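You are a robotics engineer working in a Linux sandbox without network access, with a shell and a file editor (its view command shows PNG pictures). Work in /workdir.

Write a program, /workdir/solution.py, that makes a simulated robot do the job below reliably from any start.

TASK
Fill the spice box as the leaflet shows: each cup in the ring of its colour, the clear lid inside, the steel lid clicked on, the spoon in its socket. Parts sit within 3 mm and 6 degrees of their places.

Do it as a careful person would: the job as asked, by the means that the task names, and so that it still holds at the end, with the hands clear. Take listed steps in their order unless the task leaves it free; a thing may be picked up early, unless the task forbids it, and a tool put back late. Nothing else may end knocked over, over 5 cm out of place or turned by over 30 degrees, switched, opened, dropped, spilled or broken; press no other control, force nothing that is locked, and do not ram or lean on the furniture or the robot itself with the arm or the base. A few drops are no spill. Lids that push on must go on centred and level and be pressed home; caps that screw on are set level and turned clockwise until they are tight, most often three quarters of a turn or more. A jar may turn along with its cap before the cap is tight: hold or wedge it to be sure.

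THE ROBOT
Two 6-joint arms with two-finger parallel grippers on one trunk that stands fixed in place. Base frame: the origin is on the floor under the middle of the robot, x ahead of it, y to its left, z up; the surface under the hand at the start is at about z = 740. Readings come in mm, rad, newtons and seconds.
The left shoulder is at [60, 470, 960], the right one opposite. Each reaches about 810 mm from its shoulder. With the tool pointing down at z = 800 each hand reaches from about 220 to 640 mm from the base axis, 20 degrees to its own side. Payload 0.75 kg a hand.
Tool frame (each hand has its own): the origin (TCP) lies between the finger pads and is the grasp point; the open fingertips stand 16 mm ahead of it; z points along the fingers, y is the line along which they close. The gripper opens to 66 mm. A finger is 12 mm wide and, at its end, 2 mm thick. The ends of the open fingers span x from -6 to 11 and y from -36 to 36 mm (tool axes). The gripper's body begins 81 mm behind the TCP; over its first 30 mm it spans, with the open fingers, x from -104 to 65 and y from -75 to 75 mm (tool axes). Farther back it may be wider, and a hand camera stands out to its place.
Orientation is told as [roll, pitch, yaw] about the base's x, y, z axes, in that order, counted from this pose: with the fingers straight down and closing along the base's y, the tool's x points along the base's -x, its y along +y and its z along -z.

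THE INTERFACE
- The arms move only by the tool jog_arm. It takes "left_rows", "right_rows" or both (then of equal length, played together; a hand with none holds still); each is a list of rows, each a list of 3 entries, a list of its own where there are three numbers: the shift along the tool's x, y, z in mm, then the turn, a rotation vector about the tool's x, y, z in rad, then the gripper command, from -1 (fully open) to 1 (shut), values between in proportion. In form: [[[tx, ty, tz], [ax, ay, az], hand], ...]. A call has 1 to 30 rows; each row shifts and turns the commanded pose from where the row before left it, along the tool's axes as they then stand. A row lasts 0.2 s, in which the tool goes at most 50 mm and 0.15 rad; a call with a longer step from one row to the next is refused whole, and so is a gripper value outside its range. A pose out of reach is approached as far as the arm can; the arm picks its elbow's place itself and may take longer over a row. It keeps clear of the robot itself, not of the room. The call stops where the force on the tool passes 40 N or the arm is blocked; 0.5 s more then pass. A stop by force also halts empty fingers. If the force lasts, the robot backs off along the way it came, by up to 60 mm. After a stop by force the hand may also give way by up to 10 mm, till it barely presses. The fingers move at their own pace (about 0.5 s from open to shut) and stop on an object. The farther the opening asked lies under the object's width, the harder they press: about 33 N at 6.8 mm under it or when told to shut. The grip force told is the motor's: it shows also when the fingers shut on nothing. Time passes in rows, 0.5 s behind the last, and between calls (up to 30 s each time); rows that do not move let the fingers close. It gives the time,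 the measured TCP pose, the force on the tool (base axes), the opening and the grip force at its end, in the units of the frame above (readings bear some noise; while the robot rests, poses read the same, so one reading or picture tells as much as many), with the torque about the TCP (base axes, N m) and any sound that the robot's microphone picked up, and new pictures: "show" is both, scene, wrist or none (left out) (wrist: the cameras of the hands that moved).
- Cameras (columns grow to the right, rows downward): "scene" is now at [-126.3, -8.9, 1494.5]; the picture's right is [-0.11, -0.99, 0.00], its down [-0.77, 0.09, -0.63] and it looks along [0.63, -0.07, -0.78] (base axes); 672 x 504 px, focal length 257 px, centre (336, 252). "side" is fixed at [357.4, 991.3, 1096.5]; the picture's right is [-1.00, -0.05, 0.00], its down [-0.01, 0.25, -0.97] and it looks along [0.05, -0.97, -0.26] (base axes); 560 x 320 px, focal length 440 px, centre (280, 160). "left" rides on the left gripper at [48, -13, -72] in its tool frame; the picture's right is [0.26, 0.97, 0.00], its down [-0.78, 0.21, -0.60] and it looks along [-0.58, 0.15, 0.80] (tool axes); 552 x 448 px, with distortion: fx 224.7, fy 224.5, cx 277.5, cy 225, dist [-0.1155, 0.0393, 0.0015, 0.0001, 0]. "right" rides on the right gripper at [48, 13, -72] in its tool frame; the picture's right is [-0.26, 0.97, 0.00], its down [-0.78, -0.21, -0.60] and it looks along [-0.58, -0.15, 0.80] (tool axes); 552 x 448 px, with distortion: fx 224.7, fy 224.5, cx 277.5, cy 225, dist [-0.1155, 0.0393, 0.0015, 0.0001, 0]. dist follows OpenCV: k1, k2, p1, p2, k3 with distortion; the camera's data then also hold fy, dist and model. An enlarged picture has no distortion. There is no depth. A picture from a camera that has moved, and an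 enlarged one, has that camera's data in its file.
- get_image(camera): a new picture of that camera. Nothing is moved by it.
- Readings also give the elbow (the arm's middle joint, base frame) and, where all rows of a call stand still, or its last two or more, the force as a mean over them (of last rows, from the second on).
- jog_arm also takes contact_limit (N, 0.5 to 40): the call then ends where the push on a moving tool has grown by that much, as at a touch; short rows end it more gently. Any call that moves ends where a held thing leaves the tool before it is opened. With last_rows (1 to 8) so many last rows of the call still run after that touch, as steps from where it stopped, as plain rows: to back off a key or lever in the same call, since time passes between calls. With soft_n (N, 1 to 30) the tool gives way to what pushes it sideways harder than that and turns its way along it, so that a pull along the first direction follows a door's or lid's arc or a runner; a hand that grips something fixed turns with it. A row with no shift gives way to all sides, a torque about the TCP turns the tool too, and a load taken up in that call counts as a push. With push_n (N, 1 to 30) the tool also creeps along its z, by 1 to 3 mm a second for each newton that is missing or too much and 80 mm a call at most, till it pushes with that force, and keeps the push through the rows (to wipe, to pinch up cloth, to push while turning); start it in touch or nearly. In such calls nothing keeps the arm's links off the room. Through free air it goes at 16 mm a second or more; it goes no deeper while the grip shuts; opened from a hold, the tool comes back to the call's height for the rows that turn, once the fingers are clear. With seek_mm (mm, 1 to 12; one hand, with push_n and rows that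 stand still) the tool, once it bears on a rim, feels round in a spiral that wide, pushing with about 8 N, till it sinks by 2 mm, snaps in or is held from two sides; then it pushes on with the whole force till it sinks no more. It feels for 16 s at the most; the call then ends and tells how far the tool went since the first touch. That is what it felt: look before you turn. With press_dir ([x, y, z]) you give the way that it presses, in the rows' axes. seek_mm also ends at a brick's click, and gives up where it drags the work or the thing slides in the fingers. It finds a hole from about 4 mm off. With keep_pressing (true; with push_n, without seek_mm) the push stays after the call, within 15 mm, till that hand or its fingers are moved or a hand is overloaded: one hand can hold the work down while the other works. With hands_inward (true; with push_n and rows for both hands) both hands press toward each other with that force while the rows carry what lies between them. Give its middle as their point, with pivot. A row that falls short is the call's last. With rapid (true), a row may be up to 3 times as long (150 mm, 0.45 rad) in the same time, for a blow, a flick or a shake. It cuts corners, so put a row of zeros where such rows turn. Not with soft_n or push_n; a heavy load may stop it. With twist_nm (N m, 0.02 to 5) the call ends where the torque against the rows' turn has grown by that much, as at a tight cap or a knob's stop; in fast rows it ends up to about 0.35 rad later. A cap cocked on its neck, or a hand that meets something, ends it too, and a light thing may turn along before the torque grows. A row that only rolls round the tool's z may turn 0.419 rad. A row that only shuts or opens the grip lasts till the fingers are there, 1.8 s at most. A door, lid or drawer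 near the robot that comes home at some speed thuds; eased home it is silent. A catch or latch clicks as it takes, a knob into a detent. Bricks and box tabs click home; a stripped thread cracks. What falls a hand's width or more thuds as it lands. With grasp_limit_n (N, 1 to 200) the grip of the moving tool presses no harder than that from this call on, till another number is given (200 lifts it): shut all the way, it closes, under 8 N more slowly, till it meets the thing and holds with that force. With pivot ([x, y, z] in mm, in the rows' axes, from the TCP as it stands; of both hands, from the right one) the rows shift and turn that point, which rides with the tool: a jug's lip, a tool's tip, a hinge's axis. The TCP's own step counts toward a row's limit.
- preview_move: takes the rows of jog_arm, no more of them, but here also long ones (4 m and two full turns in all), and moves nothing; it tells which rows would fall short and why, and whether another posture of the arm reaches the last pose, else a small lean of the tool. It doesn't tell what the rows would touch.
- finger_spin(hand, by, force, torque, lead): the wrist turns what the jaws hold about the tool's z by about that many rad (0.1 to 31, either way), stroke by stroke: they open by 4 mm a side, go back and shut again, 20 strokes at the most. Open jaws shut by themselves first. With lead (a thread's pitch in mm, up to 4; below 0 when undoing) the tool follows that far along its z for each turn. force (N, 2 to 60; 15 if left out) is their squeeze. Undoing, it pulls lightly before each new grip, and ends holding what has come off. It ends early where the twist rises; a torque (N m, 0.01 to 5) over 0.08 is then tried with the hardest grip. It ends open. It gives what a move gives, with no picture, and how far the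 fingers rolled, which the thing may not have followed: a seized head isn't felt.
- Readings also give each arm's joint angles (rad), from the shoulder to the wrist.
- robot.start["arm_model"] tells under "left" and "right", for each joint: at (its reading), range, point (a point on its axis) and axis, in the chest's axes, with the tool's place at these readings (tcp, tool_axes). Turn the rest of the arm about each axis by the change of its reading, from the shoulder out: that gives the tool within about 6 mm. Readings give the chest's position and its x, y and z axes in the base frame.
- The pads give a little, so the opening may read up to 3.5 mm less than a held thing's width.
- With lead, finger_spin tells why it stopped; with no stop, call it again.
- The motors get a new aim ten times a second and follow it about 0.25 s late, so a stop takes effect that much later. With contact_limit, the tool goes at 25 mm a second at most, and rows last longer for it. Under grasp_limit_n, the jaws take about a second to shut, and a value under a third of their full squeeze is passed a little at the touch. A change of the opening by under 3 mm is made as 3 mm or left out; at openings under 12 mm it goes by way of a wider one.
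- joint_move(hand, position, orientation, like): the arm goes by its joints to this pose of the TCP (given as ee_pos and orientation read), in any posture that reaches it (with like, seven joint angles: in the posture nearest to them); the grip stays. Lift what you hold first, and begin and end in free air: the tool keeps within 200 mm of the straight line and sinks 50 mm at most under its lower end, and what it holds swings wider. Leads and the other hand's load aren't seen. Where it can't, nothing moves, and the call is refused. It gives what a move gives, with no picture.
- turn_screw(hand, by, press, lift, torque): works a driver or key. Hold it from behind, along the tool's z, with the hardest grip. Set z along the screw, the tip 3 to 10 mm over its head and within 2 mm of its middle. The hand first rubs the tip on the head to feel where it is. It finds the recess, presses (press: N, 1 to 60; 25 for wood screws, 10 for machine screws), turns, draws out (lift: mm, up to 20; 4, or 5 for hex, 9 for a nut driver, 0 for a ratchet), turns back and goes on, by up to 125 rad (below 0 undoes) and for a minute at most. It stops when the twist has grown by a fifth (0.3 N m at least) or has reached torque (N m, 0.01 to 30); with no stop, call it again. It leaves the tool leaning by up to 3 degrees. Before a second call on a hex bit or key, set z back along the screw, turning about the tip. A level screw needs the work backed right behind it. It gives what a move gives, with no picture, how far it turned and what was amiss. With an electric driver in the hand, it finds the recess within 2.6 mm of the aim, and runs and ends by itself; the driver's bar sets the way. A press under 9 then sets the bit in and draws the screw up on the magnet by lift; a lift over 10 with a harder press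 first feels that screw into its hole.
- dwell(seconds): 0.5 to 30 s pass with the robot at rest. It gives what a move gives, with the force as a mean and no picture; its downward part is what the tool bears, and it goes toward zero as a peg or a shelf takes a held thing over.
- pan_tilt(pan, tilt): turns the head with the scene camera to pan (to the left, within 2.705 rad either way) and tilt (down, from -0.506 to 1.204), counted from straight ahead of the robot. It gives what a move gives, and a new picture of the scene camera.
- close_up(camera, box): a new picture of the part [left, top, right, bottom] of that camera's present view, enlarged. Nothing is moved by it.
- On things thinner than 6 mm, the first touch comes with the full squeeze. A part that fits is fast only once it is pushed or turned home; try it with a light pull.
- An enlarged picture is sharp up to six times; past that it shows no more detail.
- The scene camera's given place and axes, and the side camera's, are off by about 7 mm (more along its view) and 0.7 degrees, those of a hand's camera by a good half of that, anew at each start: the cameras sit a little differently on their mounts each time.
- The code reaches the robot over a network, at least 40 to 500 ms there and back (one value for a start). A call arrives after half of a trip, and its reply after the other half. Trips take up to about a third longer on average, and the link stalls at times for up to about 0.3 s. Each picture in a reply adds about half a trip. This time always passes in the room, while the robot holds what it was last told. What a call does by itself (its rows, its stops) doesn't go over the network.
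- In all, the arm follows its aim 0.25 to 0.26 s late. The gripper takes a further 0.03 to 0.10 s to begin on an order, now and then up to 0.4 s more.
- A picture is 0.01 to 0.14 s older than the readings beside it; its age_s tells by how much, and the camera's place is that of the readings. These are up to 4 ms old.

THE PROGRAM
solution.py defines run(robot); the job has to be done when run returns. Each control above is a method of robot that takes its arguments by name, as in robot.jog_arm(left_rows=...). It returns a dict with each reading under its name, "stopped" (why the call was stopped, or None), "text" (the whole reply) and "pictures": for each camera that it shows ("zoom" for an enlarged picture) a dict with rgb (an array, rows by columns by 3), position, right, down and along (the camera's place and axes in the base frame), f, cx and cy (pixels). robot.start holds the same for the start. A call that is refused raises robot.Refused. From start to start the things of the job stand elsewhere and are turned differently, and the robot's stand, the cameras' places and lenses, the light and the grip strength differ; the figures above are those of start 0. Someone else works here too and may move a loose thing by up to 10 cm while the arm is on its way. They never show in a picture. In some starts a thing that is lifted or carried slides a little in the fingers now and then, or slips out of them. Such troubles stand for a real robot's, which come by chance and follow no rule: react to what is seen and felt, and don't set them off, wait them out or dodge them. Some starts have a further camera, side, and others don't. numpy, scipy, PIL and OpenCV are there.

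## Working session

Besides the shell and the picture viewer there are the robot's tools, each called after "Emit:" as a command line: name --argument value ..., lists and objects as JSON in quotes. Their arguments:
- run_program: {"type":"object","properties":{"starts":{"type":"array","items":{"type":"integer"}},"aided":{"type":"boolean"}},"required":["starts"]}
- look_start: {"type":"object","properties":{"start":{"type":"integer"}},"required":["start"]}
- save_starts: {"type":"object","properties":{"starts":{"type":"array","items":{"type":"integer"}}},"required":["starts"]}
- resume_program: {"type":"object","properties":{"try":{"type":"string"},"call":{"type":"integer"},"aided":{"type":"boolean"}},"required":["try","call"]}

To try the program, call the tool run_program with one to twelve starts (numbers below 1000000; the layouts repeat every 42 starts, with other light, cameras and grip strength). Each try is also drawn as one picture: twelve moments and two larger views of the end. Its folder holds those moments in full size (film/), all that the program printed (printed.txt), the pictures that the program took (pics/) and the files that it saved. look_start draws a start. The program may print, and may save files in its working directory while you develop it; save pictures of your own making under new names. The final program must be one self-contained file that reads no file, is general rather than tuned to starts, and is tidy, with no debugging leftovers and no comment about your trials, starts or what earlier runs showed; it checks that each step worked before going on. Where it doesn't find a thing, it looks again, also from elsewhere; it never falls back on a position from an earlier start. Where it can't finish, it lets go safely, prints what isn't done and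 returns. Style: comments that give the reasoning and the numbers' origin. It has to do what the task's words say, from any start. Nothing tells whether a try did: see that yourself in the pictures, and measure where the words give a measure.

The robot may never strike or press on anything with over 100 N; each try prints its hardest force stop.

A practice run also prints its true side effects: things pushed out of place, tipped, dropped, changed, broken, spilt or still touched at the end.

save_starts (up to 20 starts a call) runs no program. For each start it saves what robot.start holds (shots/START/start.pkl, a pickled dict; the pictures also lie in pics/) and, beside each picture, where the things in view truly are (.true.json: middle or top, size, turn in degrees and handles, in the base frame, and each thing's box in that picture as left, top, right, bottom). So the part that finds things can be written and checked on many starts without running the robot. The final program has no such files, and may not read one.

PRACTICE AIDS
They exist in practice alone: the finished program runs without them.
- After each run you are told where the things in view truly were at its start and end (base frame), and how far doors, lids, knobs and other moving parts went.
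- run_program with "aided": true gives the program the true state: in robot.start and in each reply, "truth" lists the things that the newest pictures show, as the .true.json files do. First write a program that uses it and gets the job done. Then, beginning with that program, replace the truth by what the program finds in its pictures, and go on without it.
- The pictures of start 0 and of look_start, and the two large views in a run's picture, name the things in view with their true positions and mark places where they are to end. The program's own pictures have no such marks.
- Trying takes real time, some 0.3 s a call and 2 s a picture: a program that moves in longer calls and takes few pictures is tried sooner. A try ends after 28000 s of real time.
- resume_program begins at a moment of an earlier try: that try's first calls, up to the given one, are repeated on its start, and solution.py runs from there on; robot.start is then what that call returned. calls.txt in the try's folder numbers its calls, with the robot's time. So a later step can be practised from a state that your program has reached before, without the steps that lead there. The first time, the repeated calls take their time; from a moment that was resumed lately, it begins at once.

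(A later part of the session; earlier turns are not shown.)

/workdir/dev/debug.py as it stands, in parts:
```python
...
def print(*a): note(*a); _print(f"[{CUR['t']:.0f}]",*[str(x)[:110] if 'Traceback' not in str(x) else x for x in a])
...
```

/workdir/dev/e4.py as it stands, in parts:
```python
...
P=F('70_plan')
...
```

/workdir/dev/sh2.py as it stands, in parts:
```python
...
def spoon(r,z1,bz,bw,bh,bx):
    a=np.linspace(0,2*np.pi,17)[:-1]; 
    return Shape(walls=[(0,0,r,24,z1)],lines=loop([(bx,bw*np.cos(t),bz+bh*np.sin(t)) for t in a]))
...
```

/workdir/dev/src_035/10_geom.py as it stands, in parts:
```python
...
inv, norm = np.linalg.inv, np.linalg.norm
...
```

Emit:
run_program --starts '[212,213,214,215,216,217,218,219,220,221,222,223]'

```text
start 212: the program ran to its end; ended at 575 s after 369 calls; force stops 0; side effects: none; picture: runs/039_start212/film.png
truly, at the start (base frame, mm): spice box middle [536.0, -31.0, 768.0], turned -85.0 degrees; cup holder middle [627.0, -357.0, 756.0], turned 178.0 degrees; salt cup middle [450.0, -270.0, 770.0], turned -90.0 degrees; turmeric cup middle [383.0, -420.0, 770.0], turned -117.0 degrees; mustard seed cup middle [530.0, -195.0, 770.0], turned -90.0 degrees; fennel cup middle [483.0, -369.0, 770.0], turned 177.0 degrees; chilli powder cup middle [639.0, -190.0, 770.0], turned -10.0 degrees; cumin cup middle [370.0, -251.0, 770.0], turned 114.0 degrees; rock salt cup middle [346.0, -93.0, 761.0], turned 177.0 degrees; clear inner lid middle [403.0, 196.0, 759.0], turned -87.0 degrees; spice spoon middle [365.0, -190.0, 791.0], turned -90.0 degrees; spice box lid middle [545.0, 329.0, 774.0], turned -87.0 degrees; spice board middle [500.0, -315.0, 755.0], turned -90.0 degrees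; lid board middle [478.0, 265.0, 744.0], turned -87.0 degrees
truly, at the end (base frame, mm): spice box middle [506.0, -35.0, 768.0], turned -86.0 degrees; cup holder middle [504.0, -21.0, 755.0], turned -86.0 degrees; salt cup middle [505.0, -22.0, 766.0], turned -56.0 degrees; turmeric cup middle [508.0, -78.0, 766.0], turned -38.0 degrees; mustard seed cup middle [555.0, -46.0, 766.0], turned -146.0 degrees; fennel cup middle [551.0, 10.0, 766.0], turned -180.0 degrees; chilli powder cup middle [501.0, 34.0, 766.0], turned 25.0 degrees; cumin cup middle [455.0, 4.0, 766.0], turned -2.0 degrees; rock salt cup middle [459.0, -51.0, 766.0], turned -164.0 degrees; clear inner lid middle [505.0, -23.0, 798.0], turned -144.0 degrees; spice spoon middle [513.0, -128.0, 792.0], turned -87.0 degrees; spice box lid middle [505.0, -22.0, 813.0], turned -114.0 degrees; spice board middle [500.0, -315.0, 755.0], turned -90.0 degrees; lid board middle [478.0, 265.0, 744.0], turned -87.0 degrees; blue napkin middle [692.0, 568.0, 765.0], its own corners [[650.0, 576.0, 741.0], [688.0, 678.0, 741.0], [642.0, 587.0, 789.0], [757.0, 444.0, 743.0]], 21% lying open; yellow t-shirt middle [683.0, -641.0, 772.0], its own corners (two of the hem, then the upper outer ends) [[604.0, -645.0, 741.0], [676.0, -637.0, 741.0], [732.0, -739.0, 741.0], [628.0, -564.0, 741.0]], the middle of its top edge [767.0, -664.0, 745.0], 21% lying open
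The spice box is filled and closed, and the spoon is in its socket.

start 213: the program ran to its end; ended at 551 s after 360 calls; force stops 0; side effects: none; picture: runs/039_start213/film.png
truly, at the start (base frame, mm): spice box middle [490.0, -32.0, 768.0], turned -90.0 degrees; cup holder middle [553.0, -416.0, 759.0], turned -49.0 degrees; salt cup middle [402.0, -285.0, 770.0], turned -93.0 degrees; turmeric cup middle [340.0, -457.0, 770.0], turned 146.0 degrees; mustard seed cup middle [293.0, -93.0, 761.0], turned -62.0 degrees; fennel cup middle [387.0, -374.0, 770.0], turned -142.0 degrees; chilli powder cup middle [586.0, -234.0, 770.0], turned 62.0 degrees; cumin cup middle [289.0, -281.0, 770.0], turned 142.0 degrees; rock salt cup middle [497.0, -237.0, 770.0], turned 98.0 degrees; clear inner lid middle [362.0, 187.0, 759.0], turned -92.0 degrees; spice spoon middle [322.0, -201.0, 791.0], turned -93.0 degrees; spice box lid middle [514.0, 308.0, 774.0], turned -92.0 degrees; spice board middle [450.0, -333.0, 755.0], turned -93.0 degrees; lid board middle [442.0, 250.0, 744.0], turned -92.0 degrees
truly, at the end (base frame, mm): spice box middle [471.0, -27.0, 768.0], turned -89.0 degrees; cup holder middle [470.0, -15.0, 755.0], turned -88.0 degrees; salt cup middle [470.0, -14.0, 766.0], turned -78.0 degrees; turmeric cup middle [472.0, -69.0, 766.0], turned -122.0 degrees; mustard seed cup middle [519.0, -42.0, 766.0], turned 75.0 degrees; fennel cup middle [519.0, 15.0, 766.0], turned -66.0 degrees; chilli powder cup middle [470.0, 42.0, 766.0], turned 107.0 degrees; cumin cup middle [421.0, 11.0, 766.0], turned 175.0 degrees; rock salt cup middle [422.0, -44.0, 766.0], turned 99.0 degrees; clear inner lid middle [471.0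, -13.0, 798.0], turned -75.0 degrees; spice spoon middle [472.0, -120.0, 792.0], turned -89.0 degrees; spice box lid middle [471.0, -14.0, 813.0], turned -90.0 degrees; spice board middle [450.0, -333.0, 755.0], turned -93.0 degrees; blue napkin middle [642.0, 568.0, 765.0], its own corners [[600.0, 576.0, 741.0], [638.0, 678.0, 741.0], [592.0, 587.0, 789.0], [707.0, 444.0, 743.0]], 21% lying open; lid board middle [442.0, 250.0, 744.0], turned -92.0 degrees; yellow t-shirt middle [633.0, -641.0, 772.0], its own corners (two of the hem, then the upper outer ends) [[554.0, -645.0, 741.0], [626.0, -637.0, 741.0], [682.0, -739.0, 741.0], [578.0, -564.0, 741.0]], the middle of its top edge [717.0, -664.0, 745.0], 21% lying open
The spice box is filled and closed, and the spoon is in its socket.

start 214: the program ran to its end; ended at 740 s after 394 calls; force stops 0; side effects: none; picture: runs/039_start214/film.png
truly, at the start (base frame, mm): spice box middle [540.0, 68.0, 768.0], turned -90.0 degrees; cup holder middle [603.0, -321.0, 756.0], turned -93.0 degrees; salt cup middle [437.0, -182.0, 770.0], turned -126.0 degrees; turmeric cup middle [378.0, -278.0, 770.0], turned -30.0 degrees; mustard seed cup middle [570.0, -101.0, 770.0], turned 106.0 degrees; fennel cup middle [440.0, -247.0, 770.0], turned -90.0 degrees; chilli powder cup middle [649.0, -103.0, 770.0], turned 37.0 degrees; cumin cup middle [417.0, -96.0, 770.0], turned -142.0 degrees; rock salt cup middle [370.0, -5.0, 761.0], turned -156.0 degrees; clear inner lid middle [432.0, 285.0, 759.0], turned -86.0 degrees; spice spoon middle [365.0, -90.0, 791.0], turned -90.0 degrees; spice box lid middle [572.0, 420.0, 774.0], turned -86.0 degrees; spice board middle [500.0, -215.0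, 755.0], turned -90.0 degrees; lid board middle [506.0, 356.0, 744.0], turned -86.0 degrees
truly, at the end (base frame, mm): spice box middle [512.0, 67.0, 768.0], turned -93.0 degrees; cup holder middle [513.0, 79.0, 755.0], turned -93.0 degrees; salt cup middle [513.0, 79.0, 766.0], turned -143.0 degrees; turmeric cup middle [509.0, 23.0, 766.0], turned 26.0 degrees; mustard seed cup middle [560.0, 50.0, 766.0], turned 74.0 degrees; fennel cup middle [563.0, 105.0, 766.0], turned 148.0 degrees; chilli powder cup middle [516.0, 136.0, 766.0], turned 67.0 degrees; cumin cup middle [468.0, 110.0, 766.0], turned -176.0 degrees; rock salt cup middle [462.0, 54.0, 766.0], turned -83.0 degrees; clear inner lid middle [514.0, 79.0, 798.0], turned -105.0 degrees; spice spoon middle [507.0, -25.0, 792.0], turned -93.0 degrees; spice box lid middle [513.0, 80.0, 813.0], turned -119.0 degrees; lid board middle [506.0, 356.0, 744.0], turned -86.0 degrees; yellow t-shirt middle [683.0, -540.0, 772.0], its own corners (two of the hem, then the upper outer ends) [[604.0, -545.0, 741.0], [676.0, -537.0, 741.0], [732.0, -639.0, 741.0], [628.0, -463.0, 741.0]], the middle of its top edge [767.0, -563.0, 745.0], 21% lying open; spice board middle [500.0, -214.0, 755.0], turned -90.0 degrees; blue napkin middle [691.0, 668.0, 765.0], its own corners [[650.0, 676.0, 741.0], [688.0, 778.0, 741.0], [642.0, 687.0, 789.0], [757.0, 544.0, 743.0]], 21% lying open
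The spice box is filled and closed, and the spoon is in its socket.

start 215: the program ran to its end; ended at 779 s after 434 calls; force stops 0; side effects: none; picture: runs/039_start215/film.png
truly, at the start (base frame, mm): spice box middle [473.0, 74.0, 768.0], turned -89.0 degrees; cup holder middle [575.0, -291.0, 756.0], turned 169.0 degrees; salt cup middle [400.0, -170.0, 770.0], turned -90.0 degrees; turmeric cup middle [293.0, -321.0, 770.0], turned -130.0 degrees; mustard seed cup middle [480.0, -95.0, 770.0], turned -90.0 degrees; fennel cup middle [423.0, -318.0, 770.0], turned 78.0 degrees; chilli powder cup middle [599.0, -74.0, 770.0], turned 115.0 degrees; cumin cup middle [322.0, -154.0, 770.0], turned -15.0 degrees; rock salt cup middle [298.0, 33.0, 761.0], turned 85.0 degrees; clear inner lid middle [354.0, 285.0, 759.0], turned -91.0 degrees; spice spoon middle [314.0, -90.0, 791.0], turned -90.0 degrees; spice box lid middle [505.0, 408.0, 774.0], turned -91.0 degrees; spice board middle [450.0, -215.0, 755.0], turned -90.0 degrees; lid board middle [433.0, 349.0, 744.0], turned -91.0 degrees
truly, at the end (base frame, mm): spice box middle [451.0, 58.0, 768.0], turned -85.0 degrees; cup holder middle [450.0, 72.0, 755.0], turned -86.0 degrees; salt cup middle [450.0, 72.0, 766.0], turned -99.0 degrees; turmeric cup middle [454.0, 16.0, 766.0], turned -74.0 degrees; mustard seed cup middle [501.0, 47.0, 766.0], turned -146.0 degrees; fennel cup middle [496.0, 104.0, 766.0], turned 143.0 degrees; chilli powder cup middle [446.0, 128.0, 766.0], turned 149.0 degrees; cumin cup middle [399.0, 96.0, 766.0], turned -10.0 degrees; rock salt cup middle [404.0, 39.0, 766.0], turned 166.0 degrees; clear inner lid middle [449.0, 72.0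, 798.0], turned -116.0 degrees; spice spoon middle [458.0, -36.0, 792.0], turned -86.0 degrees; spice box lid middle [450.0, 71.0, 813.0], turned -131.0 degrees; lid board middle [433.0, 349.0, 744.0], turned -91.0 degrees; yellow t-shirt middle [633.0, -541.0, 772.0], its own corners (two of the hem, then the upper outer ends) [[554.0, -545.0, 741.0], [626.0, -537.0, 741.0], [682.0, -639.0, 741.0], [578.0, -464.0, 741.0]], the middle of its top edge [717.0, -564.0, 745.0], 21% lying open; blue napkin middle [642.0, 668.0, 765.0], its own corners [[600.0, 676.0, 741.0], [638.0, 778.0, 741.0], [592.0, 687.0, 789.0], [707.0, 544.0, 743.0]], 21% lying open; spice board middle [450.0, -215.0, 755.0], turned -90.0 degrees
Trouble: the right hand does not see the salt where it should be.
The spice box is filled and closed, and the spoon is in its socket.

start 216: the program ran to its end; ended at 632 s after 419 calls; force stops 0; side effects: none; picture: runs/039_start216/film.png
truly, at the start (base frame, mm): spice box middle [495.0, 24.0, 768.0], turned -93.0 degrees; cup holder middle [544.0, -334.0, 759.0], turned 12.0 degrees; salt cup middle [400.0, -220.0, 770.0], turned -90.0 degrees; turmeric cup middle [288.0, -363.0, 770.0], turned 25.0 degrees; mustard seed cup middle [474.0, -166.0, 770.0], turned 96.0 degrees; fennel cup middle [390.0, -297.0, 770.0], turned -90.0 degrees; chilli powder cup middle [639.0, -198.0, 767.0], turned -13.0 degrees; cumin cup middle [298.0, -52.0, 761.0], turned 122.0 degrees; rock salt cup middle [305.0, -211.0, 770.0], turned 81.0 degrees; clear inner lid middle [385.0, 244.0, 759.0], turned -87.0 degrees; spice spoon middle [315.0, -140.0, 791.0], turned -90.0 degrees; spice box lid middle [526.0, 378.0, 774.0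], turned -87.0 degrees; spice board middle [450.0, -265.0, 755.0], turned -90.0 degrees; lid board middle [459.0, 314.0, 744.0], turned -87.0 degrees
truly, at the end (base frame, mm): spice box middle [465.0, 17.0, 768.0], turned -95.0 degrees; cup holder middle [465.0, 30.0, 755.0], turned -95.0 degrees; salt cup middle [467.0, 30.0, 766.0], turned -95.0 degrees; turmeric cup middle [461.0, -25.0, 766.0], turned 82.0 degrees; mustard seed cup middle [512.0, -1.0, 766.0], turned 32.0 degrees; fennel cup middle [517.0, 53.0, 766.0], turned -123.0 degrees; chilli powder cup middle [471.0, 85.0, 766.0], turned 15.0 degrees; cumin cup middle [419.0, 62.0, 766.0], turned 103.0 degrees; rock salt cup middle [416.0, 6.0, 766.0], turned 47.0 degrees; clear inner lid middle [465.0, 30.0, 798.0], turned -121.0 degrees; spice spoon middle [457.0, -76.0, 792.0], turned -96.0 degrees; spice box lid middle [466.0, 30.0, 813.0], turned -122.0 degrees; lid board middle [459.0, 314.0, 744.0], turned -87.0 degrees; spice board middle [450.0, -265.0, 755.0], turned -90.0 degrees; yellow t-shirt middle [633.0, -590.0, 772.0], its own corners (two of the hem, then the upper outer ends) [[554.0, -595.0, 741.0], [626.0, -587.0, 741.0], [682.0, -689.0, 741.0], [579.0, -513.0, 741.0]], the middle of its top edge [717.0, -613.0, 745.0], 21% lying open; blue napkin middle [641.0, 618.0, 765.0], its own corners [[600.0, 626.0, 741.0], [638.0, 728.0, 741.0], [592.0, 637.0, 789.0], [707.0, 494.0, 743.0]], 21% lying open
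The spice box is filled and closed, and the spoon is in its socket.

start 217: the program ran to its end; ended at 600 s after 379 calls; force stops 0; side effects: none; picture: runs/039_start217/film.png
truly, at the start (base frame, mm): spice box middle [490.0, 68.0, 768.0], turned -90.0 degrees; cup holder middle [564.0, -302.0, 756.0], turned -176.0 degrees; salt cup middle [400.0, -170.0, 770.0], turned -90.0 degrees; turmeric cup middle [422.0, -363.0, 770.0], turned 165.0 degrees; mustard seed cup middle [476.0, -76.0, 770.0], turned 134.0 degrees; fennel cup middle [425.0, -254.0, 770.0], turned -95.0 degrees; chilli powder cup middle [578.0, -106.0, 770.0], turned 115.0 degrees; cumin cup middle [270.0, -155.0, 766.0], turned -90.0 degrees; rock salt cup middle [284.0, -17.0, 761.0], turned 105.0 degrees; clear inner lid middle [356.0, 286.0, 759.0], turned -87.0 degrees; spice spoon middle [315.0, -90.0, 791.0], turned -90.0 degrees; spice box lid middle [497.0, 420.0, 774.0], turned -87.0 degrees; spice board middle [450.0, -215.0, 755.0], turned -90.0 degrees; lid board middle [430.0, 356.0, 744.0], turned -87.0 degrees
truly, at the end (base frame, mm): spice box middle [469.0, 63.0, 768.0], turned -87.0 degrees; cup holder middle [467.0, 76.0, 755.0], turned -87.0 degrees; salt cup middle [467.0, 76.0, 766.0], turned -41.0 degrees; turmeric cup middle [470.0, 19.0, 766.0], turned -120.0 degrees; mustard seed cup middle [518.0, 50.0, 766.0], turned 78.0 degrees; fennel cup middle [514.0, 107.0, 766.0], turned -31.0 degrees; chilli powder cup middle [464.0, 132.0, 766.0], turned 148.0 degrees; cumin cup middle [418.0, 102.0, 766.0], turned -176.0 degrees; rock salt cup middle [420.0, 45.0, 766.0], turned -176.0 degrees; clear inner lid middle [469.0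, 76.0, 798.0], turned -113.0 degrees; spice spoon middle [472.0, -30.0, 792.0], turned -87.0 degrees; spice box lid middle [468.0, 76.0, 813.0], turned -127.0 degrees; lid board middle [430.0, 356.0, 744.0], turned -87.0 degrees; yellow t-shirt middle [633.0, -541.0, 772.0], its own corners (two of the hem, then the upper outer ends) [[554.0, -545.0, 741.0], [626.0, -537.0, 741.0], [682.0, -639.0, 741.0], [578.0, -464.0, 741.0]], the middle of its top edge [717.0, -564.0, 745.0], 21% lying open; blue napkin middle [642.0, 668.0, 765.0], its own corners [[600.0, 676.0, 741.0], [638.0, 778.0, 741.0], [592.0, 687.0, 789.0], [707.0, 544.0, 743.0]], 21% lying open; spice board middle [450.0, -215.0, 755.0], turned -90.0 degrees
The spice box is filled and closed, and the spoon is in its socket.

start 218: the program ran to its end; ended at 533 s after 362 calls; force stops 0; side effects: none; picture: runs/039_start218/film.png
truly, at the start (base frame, mm): spice box middle [490.0, 18.0, 768.0], turned -90.0 degrees; cup holder middle [581.0, -369.0, 755.0], turned -159.0 degrees; salt cup middle [448.0, -218.0, 770.0], turned -161.0 degrees; turmeric cup middle [420.0, -405.0, 770.0], turned 105.0 degrees; mustard seed cup middle [469.0, -126.0, 770.0], turned -46.0 degrees; fennel cup middle [384.0, -343.0, 770.0], turned -94.0 degrees; chilli powder cup middle [600.0, -126.0, 770.0], turned 143.0 degrees; cumin cup middle [324.0, -201.0, 770.0], turned -75.0 degrees; rock salt cup middle [315.0, -27.0, 761.0], turned -118.0 degrees; clear inner lid middle [386.0, 233.0, 759.0], turned -84.0 degrees; spice spoon middle [315.0, -140.0, 791.0], turned -90.0 degrees; spice box lid middle [519.0, 374.0, 774.0], turned -84.0 degrees; lid board middle [456.0, 307.0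, 744.0], turned -84.0 degrees; spice board middle [450.0, -265.0, 755.0], turned -90.0 degrees
truly, at the end (base frame, mm): spice box middle [456.0, 28.0, 768.0], turned -86.0 degrees; cup holder middle [456.0, 41.0, 755.0], turned -87.0 degrees; salt cup middle [456.0, 42.0, 766.0], turned -142.0 degrees; turmeric cup middle [460.0, -14.0, 766.0], turned -164.0 degrees; mustard seed cup middle [505.0, 15.0, 766.0], turned -58.0 degrees; fennel cup middle [503.0, 73.0, 766.0], turned -15.0 degrees; chilli powder cup middle [452.0, 98.0, 766.0], turned 178.0 degrees; cumin cup middle [405.0, 66.0, 766.0], turned -70.0 degrees; rock salt cup middle [410.0, 10.0, 766.0], turned -129.0 degrees; clear inner lid middle [455.0, 41.0, 798.0], turned -93.0 degrees; spice spoon middle [461.0, -65.0, 792.0], turned -87.0 degrees; spice box lid middle [455.0, 41.0, 813.0], turned -124.0 degrees; lid board middle [456.0, 307.0, 744.0], turned -84.0 degrees; spice board middle [450.0, -265.0, 755.0], turned -90.0 degrees; yellow t-shirt middle [633.0, -590.0, 772.0], its own corners (two of the hem, then the upper outer ends) [[554.0, -595.0, 741.0], [626.0, -587.0, 741.0], [682.0, -689.0, 741.0], [579.0, -513.0, 741.0]], the middle of its top edge [717.0, -613.0, 745.0], 21% lying open; blue napkin middle [641.0, 618.0, 765.0], its own corners [[600.0, 626.0, 741.0], [638.0, 728.0, 741.0], [592.0, 637.0, 789.0], [707.0, 494.0, 743.0]], 21% lying open
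The spice box is filled and closed, and the spoon is in its socket.

start 219: the program ran to its end; ended at 651 s after 346 calls; force stops 0; side effects: none; picture: runs/039_start219/film.png
truly, at the start (base frame, mm): spice box middle [502.0, 16.0, 768.0], turned -92.0 degrees; cup holder middle [570.0, -370.0, 756.0], turned -73.0 degrees; salt cup middle [391.0, -225.0, 770.0], turned -162.0 degrees; turmeric cup middle [322.0, -365.0, 770.0], turned -45.0 degrees; mustard seed cup middle [386.0, -133.0, 770.0], turned 93.0 degrees; fennel cup middle [390.0, -297.0, 770.0], turned -90.0 degrees; chilli powder cup middle [595.0, -214.0, 770.0], turned 32.0 degrees; cumin cup middle [321.0, -46.0, 761.0], turned -66.0 degrees; rock salt cup middle [475.0, -210.0, 770.0], turned 168.0 degrees; clear inner lid middle [371.0, 231.0, 759.0], turned -91.0 degrees; spice spoon middle [315.0, -140.0, 791.0], turned -90.0 degrees; spice box lid middle [522.0, 353.0, 774.0], turned -91.0 degrees; spice board middle [450.0, -265.0, 755.0], turned -90.0 degrees; lid board middle [450.0, 295.0, 744.0], turned -91.0 degrees
truly, at the end (base frame, mm): spice box middle [470.0, 12.0, 768.0], turned -94.0 degrees; cup holder middle [470.0, 24.0, 755.0], turned -94.0 degrees; salt cup middle [470.0, 25.0, 766.0], turned -167.0 degrees; turmeric cup middle [466.0, -30.0, 766.0], turned 11.0 degrees; mustard seed cup middle [516.0, -8.0, 766.0], turned -155.0 degrees; fennel cup middle [520.0, 49.0, 766.0], turned -125.0 degrees; chilli powder cup middle [474.0, 81.0, 766.0], turned 88.0 degrees; cumin cup middle [424.0, 55.0, 766.0], turned -116.0 degrees; rock salt cup middle [420.0, 1.0, 766.0], turned 164.0 degrees; clear inner lid middle [471.0,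 24.0, 798.0], turned -79.0 degrees; spice spoon middle [462.0, -81.0, 792.0], turned -95.0 degrees; spice box lid middle [471.0, 25.0, 813.0], turned -125.0 degrees; lid board middle [450.0, 295.0, 744.0], turned -91.0 degrees; spice board middle [450.0, -265.0, 755.0], turned -90.0 degrees; yellow t-shirt middle [633.0, -590.0, 772.0], its own corners (two of the hem, then the upper outer ends) [[554.0, -595.0, 741.0], [626.0, -587.0, 741.0], [682.0, -689.0, 741.0], [579.0, -513.0, 741.0]], the middle of its top edge [717.0, -613.0, 745.0], 21% lying open; blue napkin middle [641.0, 618.0, 765.0], its own corners [[600.0, 626.0, 741.0], [638.0, 728.0, 741.0], [592.0, 637.0, 789.0], [707.0, 494.0, 743.0]], 21% lying open
The spice box is filled and closed, and the spoon is in its socket.

start 220: the program ran to its end; ended at 537 s after 349 calls; force stops 0; side effects: none; picture: runs/039_start220/film.png
truly, at the start (base frame, mm): spice box middle [484.0, 29.0, 768.0], turned -92.0 degrees; cup holder middle [538.0, -340.0, 759.0], turned 84.0 degrees; salt cup middle [386.0, -225.0, 770.0], turned -87.0 degrees; turmeric cup middle [304.0, -378.0, 770.0], turned -66.0 degrees; mustard seed cup middle [424.0, -150.0, 770.0], turned -65.0 degrees; fennel cup middle [380.0, -302.0, 770.0], turned -87.0 degrees; chilli powder cup middle [578.0, -192.0, 770.0], turned 109.0 degrees; cumin cup middle [304.0, -49.0, 761.0], turned 125.0 degrees; rock salt cup middle [338.0, -162.0, 770.0], turned 12.0 degrees; clear inner lid middle [364.0, 254.0, 759.0], turned -91.0 degrees; spice spoon middle [297.0, -149.0, 791.0], turned -87.0 degrees; spice box lid middle [514.0, 378.0, 774.0], turned -91.0 degrees; spice board middle [438.0, -267.0, 755.0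], turned -87.0 degrees; lid board middle [443.0, 319.0, 744.0], turned -91.0 degrees
truly, at the end (base frame, mm): spice box middle [459.0, 31.0, 768.0], turned -94.0 degrees; cup holder middle [460.0, 43.0, 755.0], turned -95.0 degrees; salt cup middle [460.0, 43.0, 766.0], turned -106.0 degrees; turmeric cup middle [456.0, -11.0, 766.0], turned -56.0 degrees; mustard seed cup middle [506.0, 11.0, 766.0], turned 141.0 degrees; fennel cup middle [511.0, 69.0, 766.0], turned -122.0 degrees; chilli powder cup middle [465.0, 99.0, 766.0], turned 119.0 degrees; cumin cup middle [414.0, 74.0, 766.0], turned -135.0 degrees; rock salt cup middle [410.0, 19.0, 766.0], turned -128.0 degrees; clear inner lid middle [461.0, 43.0, 798.0], turned -125.0 degrees; spice spoon middle [451.0, -61.0, 792.0], turned -93.0 degrees; spice box lid middle [460.0, 44.0, 813.0], turned -125.0 degrees; lid board middle [443.0, 319.0, 744.0], turned -91.0 degrees; spice board middle [438.0, -267.0, 755.0], turned -87.0 degrees; yellow t-shirt middle [633.0, -591.0, 772.0], its own corners (two of the hem, then the upper outer ends) [[554.0, -595.0, 741.0], [626.0, -587.0, 741.0], [682.0, -689.0, 741.0], [578.0, -514.0, 741.0]], the middle of its top edge [717.0, -614.0, 745.0], 21% lying open; blue napkin middle [642.0, 618.0, 765.0], its own corners [[600.0, 626.0, 741.0], [638.0, 728.0, 741.0], [592.0, 637.0, 789.0], [707.0, 494.0, 743.0]], 21% lying open
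The spice box is filled and closed, and the spoon is in its socket.

start 221: the program ran to its end; ended at 536 s after 386 calls; force stops 0; side effects: none; picture: runs/039_start221/film.png
truly, at the start (base frame, mm): spice box middle [490.0, 18.0, 768.0], turned -90.0 degrees; cup holder middle [533.0, -338.0, 759.0], turned -92.0 degrees; salt cup middle [410.0, -223.0, 770.0], turned -92.0 degrees; turmeric cup middle [310.0, -312.0, 770.0], turned -92.0 degrees; mustard seed cup middle [476.0, -189.0, 770.0], turned -120.0 degrees; fennel cup middle [398.0, -300.0, 770.0], turned -92.0 degrees; chilli powder cup middle [582.0, -212.0, 770.0], turned -163.0 degrees; cumin cup middle [347.0, -199.0, 770.0], turned -96.0 degrees; rock salt cup middle [282.0, -67.0, 761.0], turned -70.0 degrees; clear inner lid middle [355.0, 230.0, 759.0], turned -89.0 degrees; spice spoon middle [328.0, -140.0, 791.0], turned -92.0 degrees; spice box lid middle [502.0, 358.0, 774.0], turned -89.0 degrees; lid board middle [433.0, 297.0, 744.0], turned -89.0 degrees; spice board middle [459.0, -270.0, 755.0], turned -92.0 degrees; spice box leaflet middle [764.0, -26.0, 873.0], turned -93.0 degrees
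truly, at the end (base frame, mm): spice box middle [463.0, 15.0, 768.0], turned -92.0 degrees; cup holder middle [463.0, 28.0, 755.0], turned -92.0 degrees; salt cup middle [463.0, 29.0, 766.0], turned -19.0 degrees; turmeric cup middle [461.0, -28.0, 766.0], turned -4.0 degrees; mustard seed cup middle [511.0, -1.0, 766.0], turned 163.0 degrees; fennel cup middle [513.0, 54.0, 766.0], turned -106.0 degrees; chilli powder cup middle [466.0, 84.0, 766.0], turned -149.0 degrees; cumin cup middle [416.0, 57.0, 766.0], turned -112.0 degrees; rock salt cup middle [414.0, 3.0, 766.0], turned -26.0 degrees; clear inner lid middle [463.0, 26.0, 798.0], turned -136.0 degrees; spice spoon middle [460.0, -78.0, 792.0], turned -92.0 degrees; spice box lid middle [463.0, 28.0, 813.0], turned -122.0 degrees; lid board middle [433.0, 297.0, 744.0], turned -89.0 degrees; spice board middle [459.0, -270.0, 755.0], turned -92.0 degrees; yellow t-shirt middle [633.0, -591.0, 772.0], its own corners (two of the hem, then the upper outer ends) [[554.0, -595.0, 741.0], [626.0, -587.0, 741.0], [682.0, -689.0, 741.0], [578.0, -514.0, 741.0]], the middle of its top edge [717.0, -614.0, 745.0], 21% lying open; blue napkin middle [642.0, 618.0, 765.0], its own corners [[600.0, 626.0, 741.0], [638.0, 728.0, 741.0], [592.0, 637.0, 789.0], [707.0, 494.0, 743.0]], 21% lying open
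Trouble: the right hand does not see the fennel where it should be.
The spice box is filled and closed, and the spoon is in its socket.

start 222: the program ran to its end; ended at 595 s after 392 calls; force stops 0; side effects: none; picture: runs/039_start222/film.png
truly, at the start (base frame, mm): spice box middle [540.0, 18.0, 768.0], turned -90.0 degrees; cup holder middle [587.0, -365.0, 759.0], turned -176.0 degrees; salt cup middle [450.0, -220.0, 770.0], turned -90.0 degrees; turmeric cup middle [391.0, -386.0, 770.0], turned 153.0 degrees; mustard seed cup middle [530.0, -145.0, 770.0], turned -90.0 degrees; fennel cup middle [440.0, -297.0, 770.0], turned -90.0 degrees; chilli powder cup middle [649.0, -183.0, 770.0], turned -21.0 degrees; cumin cup middle [368.0, -63.0, 761.0], turned 17.0 degrees; rock salt cup middle [453.0, -137.0, 770.0], turned -52.0 degrees; clear inner lid middle [426.0, 233.0, 759.0], turned -91.0 degrees; spice spoon middle [365.0, -140.0, 791.0], turned -90.0 degrees; spice box lid middle [577.0, 355.0, 774.0], turned -91.0 degrees; lid board middle [506.0, 297.0, 744.0], turned -91.0 degrees; spice board middle [500.0, -265.0, 755.0], turned -90.0 degrees
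truly, at the end (base frame, mm): spice box middle [517.0, 2.0, 768.0], turned -93.0 degrees; cup holder middle [518.0, 15.0, 755.0], turned -92.0 degrees; salt cup middle [518.0, 16.0, 766.0], turned -93.0 degrees; turmeric cup middle [514.0, -40.0, 766.0], turned -150.0 degrees; mustard seed cup middle [564.0, -16.0, 766.0], turned -123.0 degrees; fennel cup middle [567.0, 41.0, 766.0], turned -123.0 degrees; chilli powder cup middle [519.0, 70.0, 766.0], turned 5.0 degrees; cumin cup middle [470.0, 44.0, 766.0], turned -1.0 degrees; rock salt cup middle [468.0, -10.0, 766.0], turned -115.0 degrees; clear inner lid middle [518.0, 13.0, 798.0], turned -108.0 degrees; spice spoon middle [512.0, -89.0, 792.0], turned -93.0 degrees; spice box lid middle [518.0, 15.0, 813.0], turned -138.0 degrees; lid board middle [506.0, 297.0, 744.0], turned -91.0 degrees; spice board middle [500.0, -265.0, 755.0], turned -90.0 degrees; yellow t-shirt middle [683.0, -590.0, 772.0], its own corners (two of the hem, then the upper outer ends) [[604.0, -595.0, 741.0], [676.0, -587.0, 741.0], [732.0, -689.0, 741.0], [629.0, -513.0, 741.0]], the middle of its top edge [767.0, -613.0, 745.0], 21% lying open; blue napkin middle [691.0, 618.0, 765.0], its own corners [[650.0, 626.0, 741.0], [688.0, 728.0, 741.0], [642.0, 637.0, 789.0], [757.0, 494.0, 743.0]], 21% lying open
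The spice box is filled and closed, and the spoon is in its socket.

start 223: the program ran to its end; ended at 590 s after 375 calls; force stops 0; side effects: none; picture: runs/039_start223/film.png
truly, at the start (base frame, mm): spice box middle [498.0, -78.0, 768.0], turned -96.0 degrees; cup holder middle [516.0, -433.0, 759.0], turned -90.0 degrees; salt cup middle [388.0, -323.0, 770.0], turned -90.0 degrees; turmeric cup middle [309.0, -406.0, 770.0], turned -89.0 degrees; mustard seed cup middle [465.0, -307.0, 770.0], turned 16.0 degrees; fennel cup middle [379.0, -400.0, 770.0], turned -90.0 degrees; chilli powder cup middle [553.0, -232.0, 770.0], turned 0.0 degrees; cumin cup middle [289.0, -160.0, 761.0], turned -58.0 degrees; rock salt cup middle [288.0, -332.0, 770.0], turned -39.0 degrees; clear inner lid middle [378.0, 157.0, 759.0], turned -94.0 degrees; spice spoon middle [303.0, -243.0, 791.0], turned -90.0 degrees; spice box lid middle [534.0, 272.0, 774.0], turned -94.0 degrees; spice board middle [439.0, -368.0, 755.0], turned -90.0 degrees; lid board middle [460.0, 217.0, 744.0], turned -94.0 degrees
truly, at the end (base frame, mm): spice box middle [479.0, -58.0, 768.0], turned -94.0 degrees; cup holder middle [480.0, -45.0, 755.0], turned -94.0 degrees; salt cup middle [481.0, -46.0, 766.0], turned -106.0 degrees; turmeric cup middle [476.0, -100.0, 766.0], turned -63.0 degrees; mustard seed cup middle [527.0, -76.0, 766.0], turned 176.0 degrees; fennel cup middle [532.0, -22.0, 766.0], turned -18.0 degrees; chilli powder cup middle [485.0, 11.0, 766.0], turned 27.0 degrees; cumin cup middle [434.0, -13.0, 766.0], turned 179.0 degrees; rock salt cup middle [430.0, -69.0, 766.0], turned -89.0 degrees; clear inner lid middle [481.0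, -47.0, 798.0], turned -128.0 degrees; spice spoon middle [472.0, -151.0, 792.0], turned -95.0 degrees; spice box lid middle [480.0, -45.0, 813.0], turned -97.0 degrees; spice board middle [438.0, -368.0, 755.0], turned -89.0 degrees; blue napkin middle [642.0, 518.0, 765.0], its own corners [[600.0, 526.0, 741.0], [638.0, 628.0, 741.0], [592.0, 537.0, 789.0], [707.0, 394.0, 743.0]], 21% lying open; lid board middle [460.0, 217.0, 744.0], turned -94.0 degrees; yellow t-shirt middle [633.0, -691.0, 772.0], its own corners (two of the hem, then the upper outer ends) [[554.0, -695.0, 741.0], [626.0, -687.0, 741.0], [682.0, -789.0, 741.0], [578.0, -614.0, 741.0]], the middle of its top edge [717.0, -714.0, 745.0], 21% lying open
Trouble: the hand does not get the mustard over its place.
The spice box is filled and closed, and the spoon is in its socket.
```

```bash
cd /workdir/dev; cat > meas39.py <<'E'
import numpy as np
# start: box start(x,y,yaw), box end, holder, salt, turmeric, mustard, fennel, chilli, cumin, rock salt, clear lid, spoon(x,y,yaw), steel lid
D={212:[(536,-31,-85),(506,-35,-86),(504,-21,-86),(505,-22),(508,-78),(555,-46),(551,10),(501,34),(455,4),(459,-51),(505,-23),(513,-128,-87),(505,-22)],
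213:[(490,-32,-90),(471,-27,-89),(470,-15,-88),(470,-14),(472,-69),(519,-42),(519,15),(470,42),(421,11),(422,-44),(471,-13),(472,-120,-89),(471,-14)],
214:[(540,68,-90),(512,67,-93),(513,79,-93),(513,79),(509,23),(560,50),(563,105),(516,136),(468,110),(462,54),(514,79),(507,-25,-93),(513,80)],
215:[(473,74,-89),(451,58,-85),(450,72,-86),(450,72),(454,16),(501,47),(496,104),(446,128),(399,96),(404,39),(449,72),(458,-36,-86),(450,71)],
216:[(495,24,-93),(465,17,-95),(465,30,-95),(467,30),(461,-25),(512,-1),(517,53),(471,85),(419,62),(416,6),(465,30),(457,-76,-96),(466,30)],
217:[(490,68,-90),(469,63,-87),(467,76,-87),(467,76),(470,19),(518,50),(514,107),(464,132),(418,102),(420,45),(469,76),(472,-30,-87),(468,76)],
218:[(490,18,-90),(456,28,-86),(456,41,-87),(456,42),(460,-14),(505,15),(503,73),(452,98),(405,66),(410,10),(455,41),(461,-65,-87),(455,41)],
219:[(502,16,-92),(470,12,-94),(470,24,-94),(470,25),(466,-30),(516,-8),(520,49),(474,81),(424,55),(420,1),(471,24),(462,-81,-95),(471,25)],
220:[(484,29,-92),(459,31,-94),(460,43,-95),(460,43),(456,-11),(506,11),(511,69),(465,99),(414,74),(410,19),(461,43),(451,-61,-93),(460,44)],
221:[(490,18,-90),(463,15,-92),(463,28,-92),(463,29),(461,-28),(511,-1),(513,54),(466,84),(416,57),(414,3),(463,26),(460,-78,-92),(463,28)],
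222:[(540,18,-90),(517,2,-93),(518,15,-92),(518,16),(514,-40),(564,-16),(567,41),(519,70),(470,44),(468,-10),(518,13),(512,-89,-93),(518,15)],
223:[(498,-78,-96),(479,-58,-94),(480,-45,-94),(481,-46),(476,-100),(527,-76),(532,-22),(485,11),(434,-13),(430,-69),(481,-47),(472,-151,-95),(480,-45)]}
N=['holder','salt','turmeric','mustard','fennel','chilli','cumin','rock salt','clear','spoon','steel']
ring=lambda a:56*np.array([np.cos(np.radians(a)),np.sin(np.radians(a))])
W=[(0,0),(0,0),ring(-90),ring(-30),ring(30),ring(90),ring(150),ring(-150),(0,0),(0,-106.4),(0,0)]
for s,(b0,b,*P) in D.items():
    a=np.radians(b[2]+90); R=np.array([[np.cos(a),-np.sin(a)],[np.sin(a),np.cos(a)]]); c=np.array(b[:2])+R@(0,13)
    e=[np.linalg.norm(np.array(p[:2])-c-R@np.array(w)) for p,w in zip(P,W)]; k=int(np.argmax(e))
    print(s,f'worst {N[k]} {e[k]:.1f} mm; holder {P[0][2]-b[2]:+} deg, spoon {P[9][2]-b[2]:+} deg; box {np.hypot(b[0]-b0[0],b[1]-b0[1]):.0f} mm, {b[2]-b0[2]:+} deg from its start')
E
python3 meas39.py; python3 - <<'E'
from PIL import Image
import glob
M=Image.new('RGB',(4*330,3*200))
for k,s in enumerate(range(212,224)):
    im=Image.open(f'/workdir/runs/039_start{s}/film.png'); M.paste(im.crop((120,670,530,880)).resize((330,200)),(k%4*330,k//4*200))
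M.save('/workdir/dev/m.png')
print(sorted(glob.glob('/workdir/runs/039_start223/film/*')), len(glob.glob('/workdir/runs/039_start223/pics/*.png')))
E
```

```text
212 worst rock salt 2.4 mm; holder +0 deg, spoon -1 deg; box 30 mm, -1 deg from its start
213 worst cumin 2.3 mm; holder +1 deg, spoon +0 deg; box 20 mm, +1 deg from its start
214 worst cumin 2.3 mm; holder +0 deg, spoon +0 deg; box 28 mm, -3 deg from its start
215 worst chilli 1.6 mm; holder -1 deg, spoon -1 deg; box 27 mm, +4 deg from its start
216 worst cumin 1.3 mm; holder +0 deg, spoon -1 deg; box 31 mm, -2 deg from its start
217 worst spoon 1.9 mm; holder +0 deg, spoon +0 deg; box 22 mm, +3 deg from its start
218 worst fennel 1.6 mm; holder -1 deg, spoon -1 deg; box 35 mm, +4 deg from its start
219 worst mustard 2.1 mm; holder +0 deg, spoon -1 deg; box 32 mm, -2 deg from its start
220 worst spoon 1.9 mm; holder -1 deg, spoon +1 deg; box 25 mm, -2 deg from its start
221 worst clear 2.0 mm; holder +0 deg, spoon +0 deg; box 27 mm, -2 deg from its start
222 worst spoon 2.3 mm; holder +1 deg, spoon +0 deg; box 28 mm, -3 deg from its start
223 worst fennel 2.3 mm; holder +0 deg, spoon -1 deg; box 28 mm, +2 deg from its start
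['/workdir/runs/039_start223/film/00_0s.png', '/workdir/runs/039_start223/film/01_40s.png', '/workdir/runs/039_start223/film/02_63s.png', '/workdir/runs/039_start223/film/03_95s.png', '/workdir/runs/039_start223/film/04_122s.png', '/workdir/runs/039_start223/film/05_158s.png', '/workdir/runs/039_start223/film/06_194s.png', '/workdir/runs/039_start223/film/07_252s.png', '/workdir/runs/039_start223/film/08_318s.png', '/workdir/runs/039_start223/film/09_400s.png', '/workdir/runs/039_start223/film/10_494s.png', '/workdir/runs/039_start223/film/11_590s.png'] 136
```

View /workdir/dev/m.png

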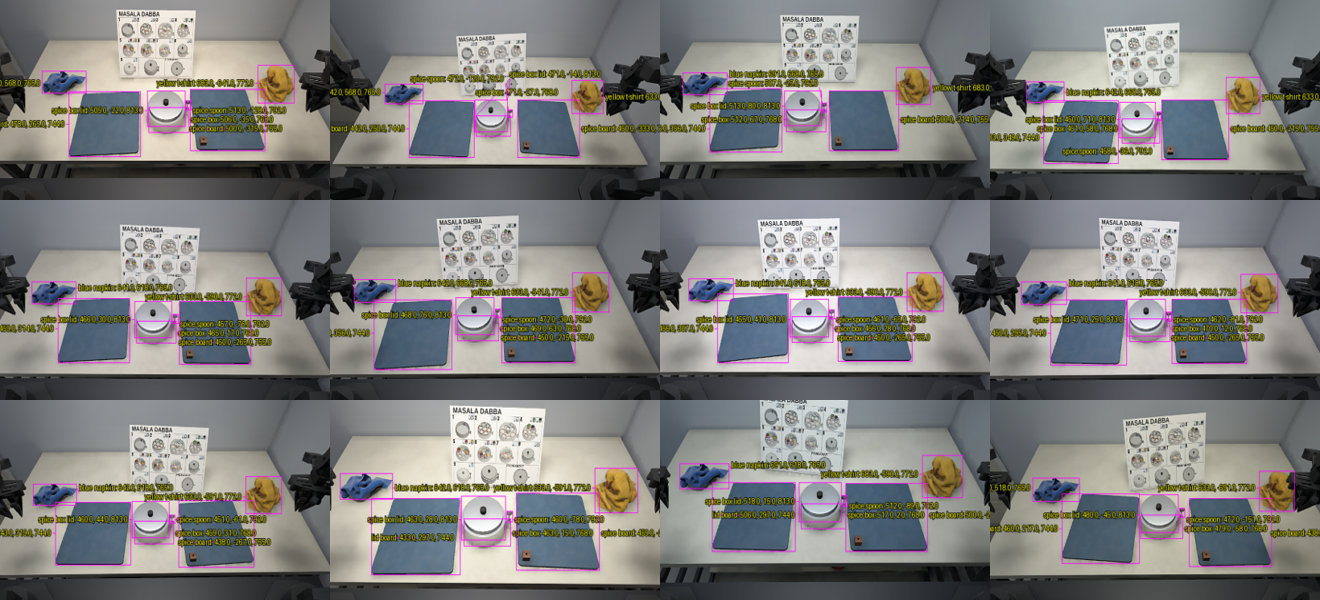

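```bash
cd /workdir; cp solution.py dev/good039.py
```

```text
(no output)
```

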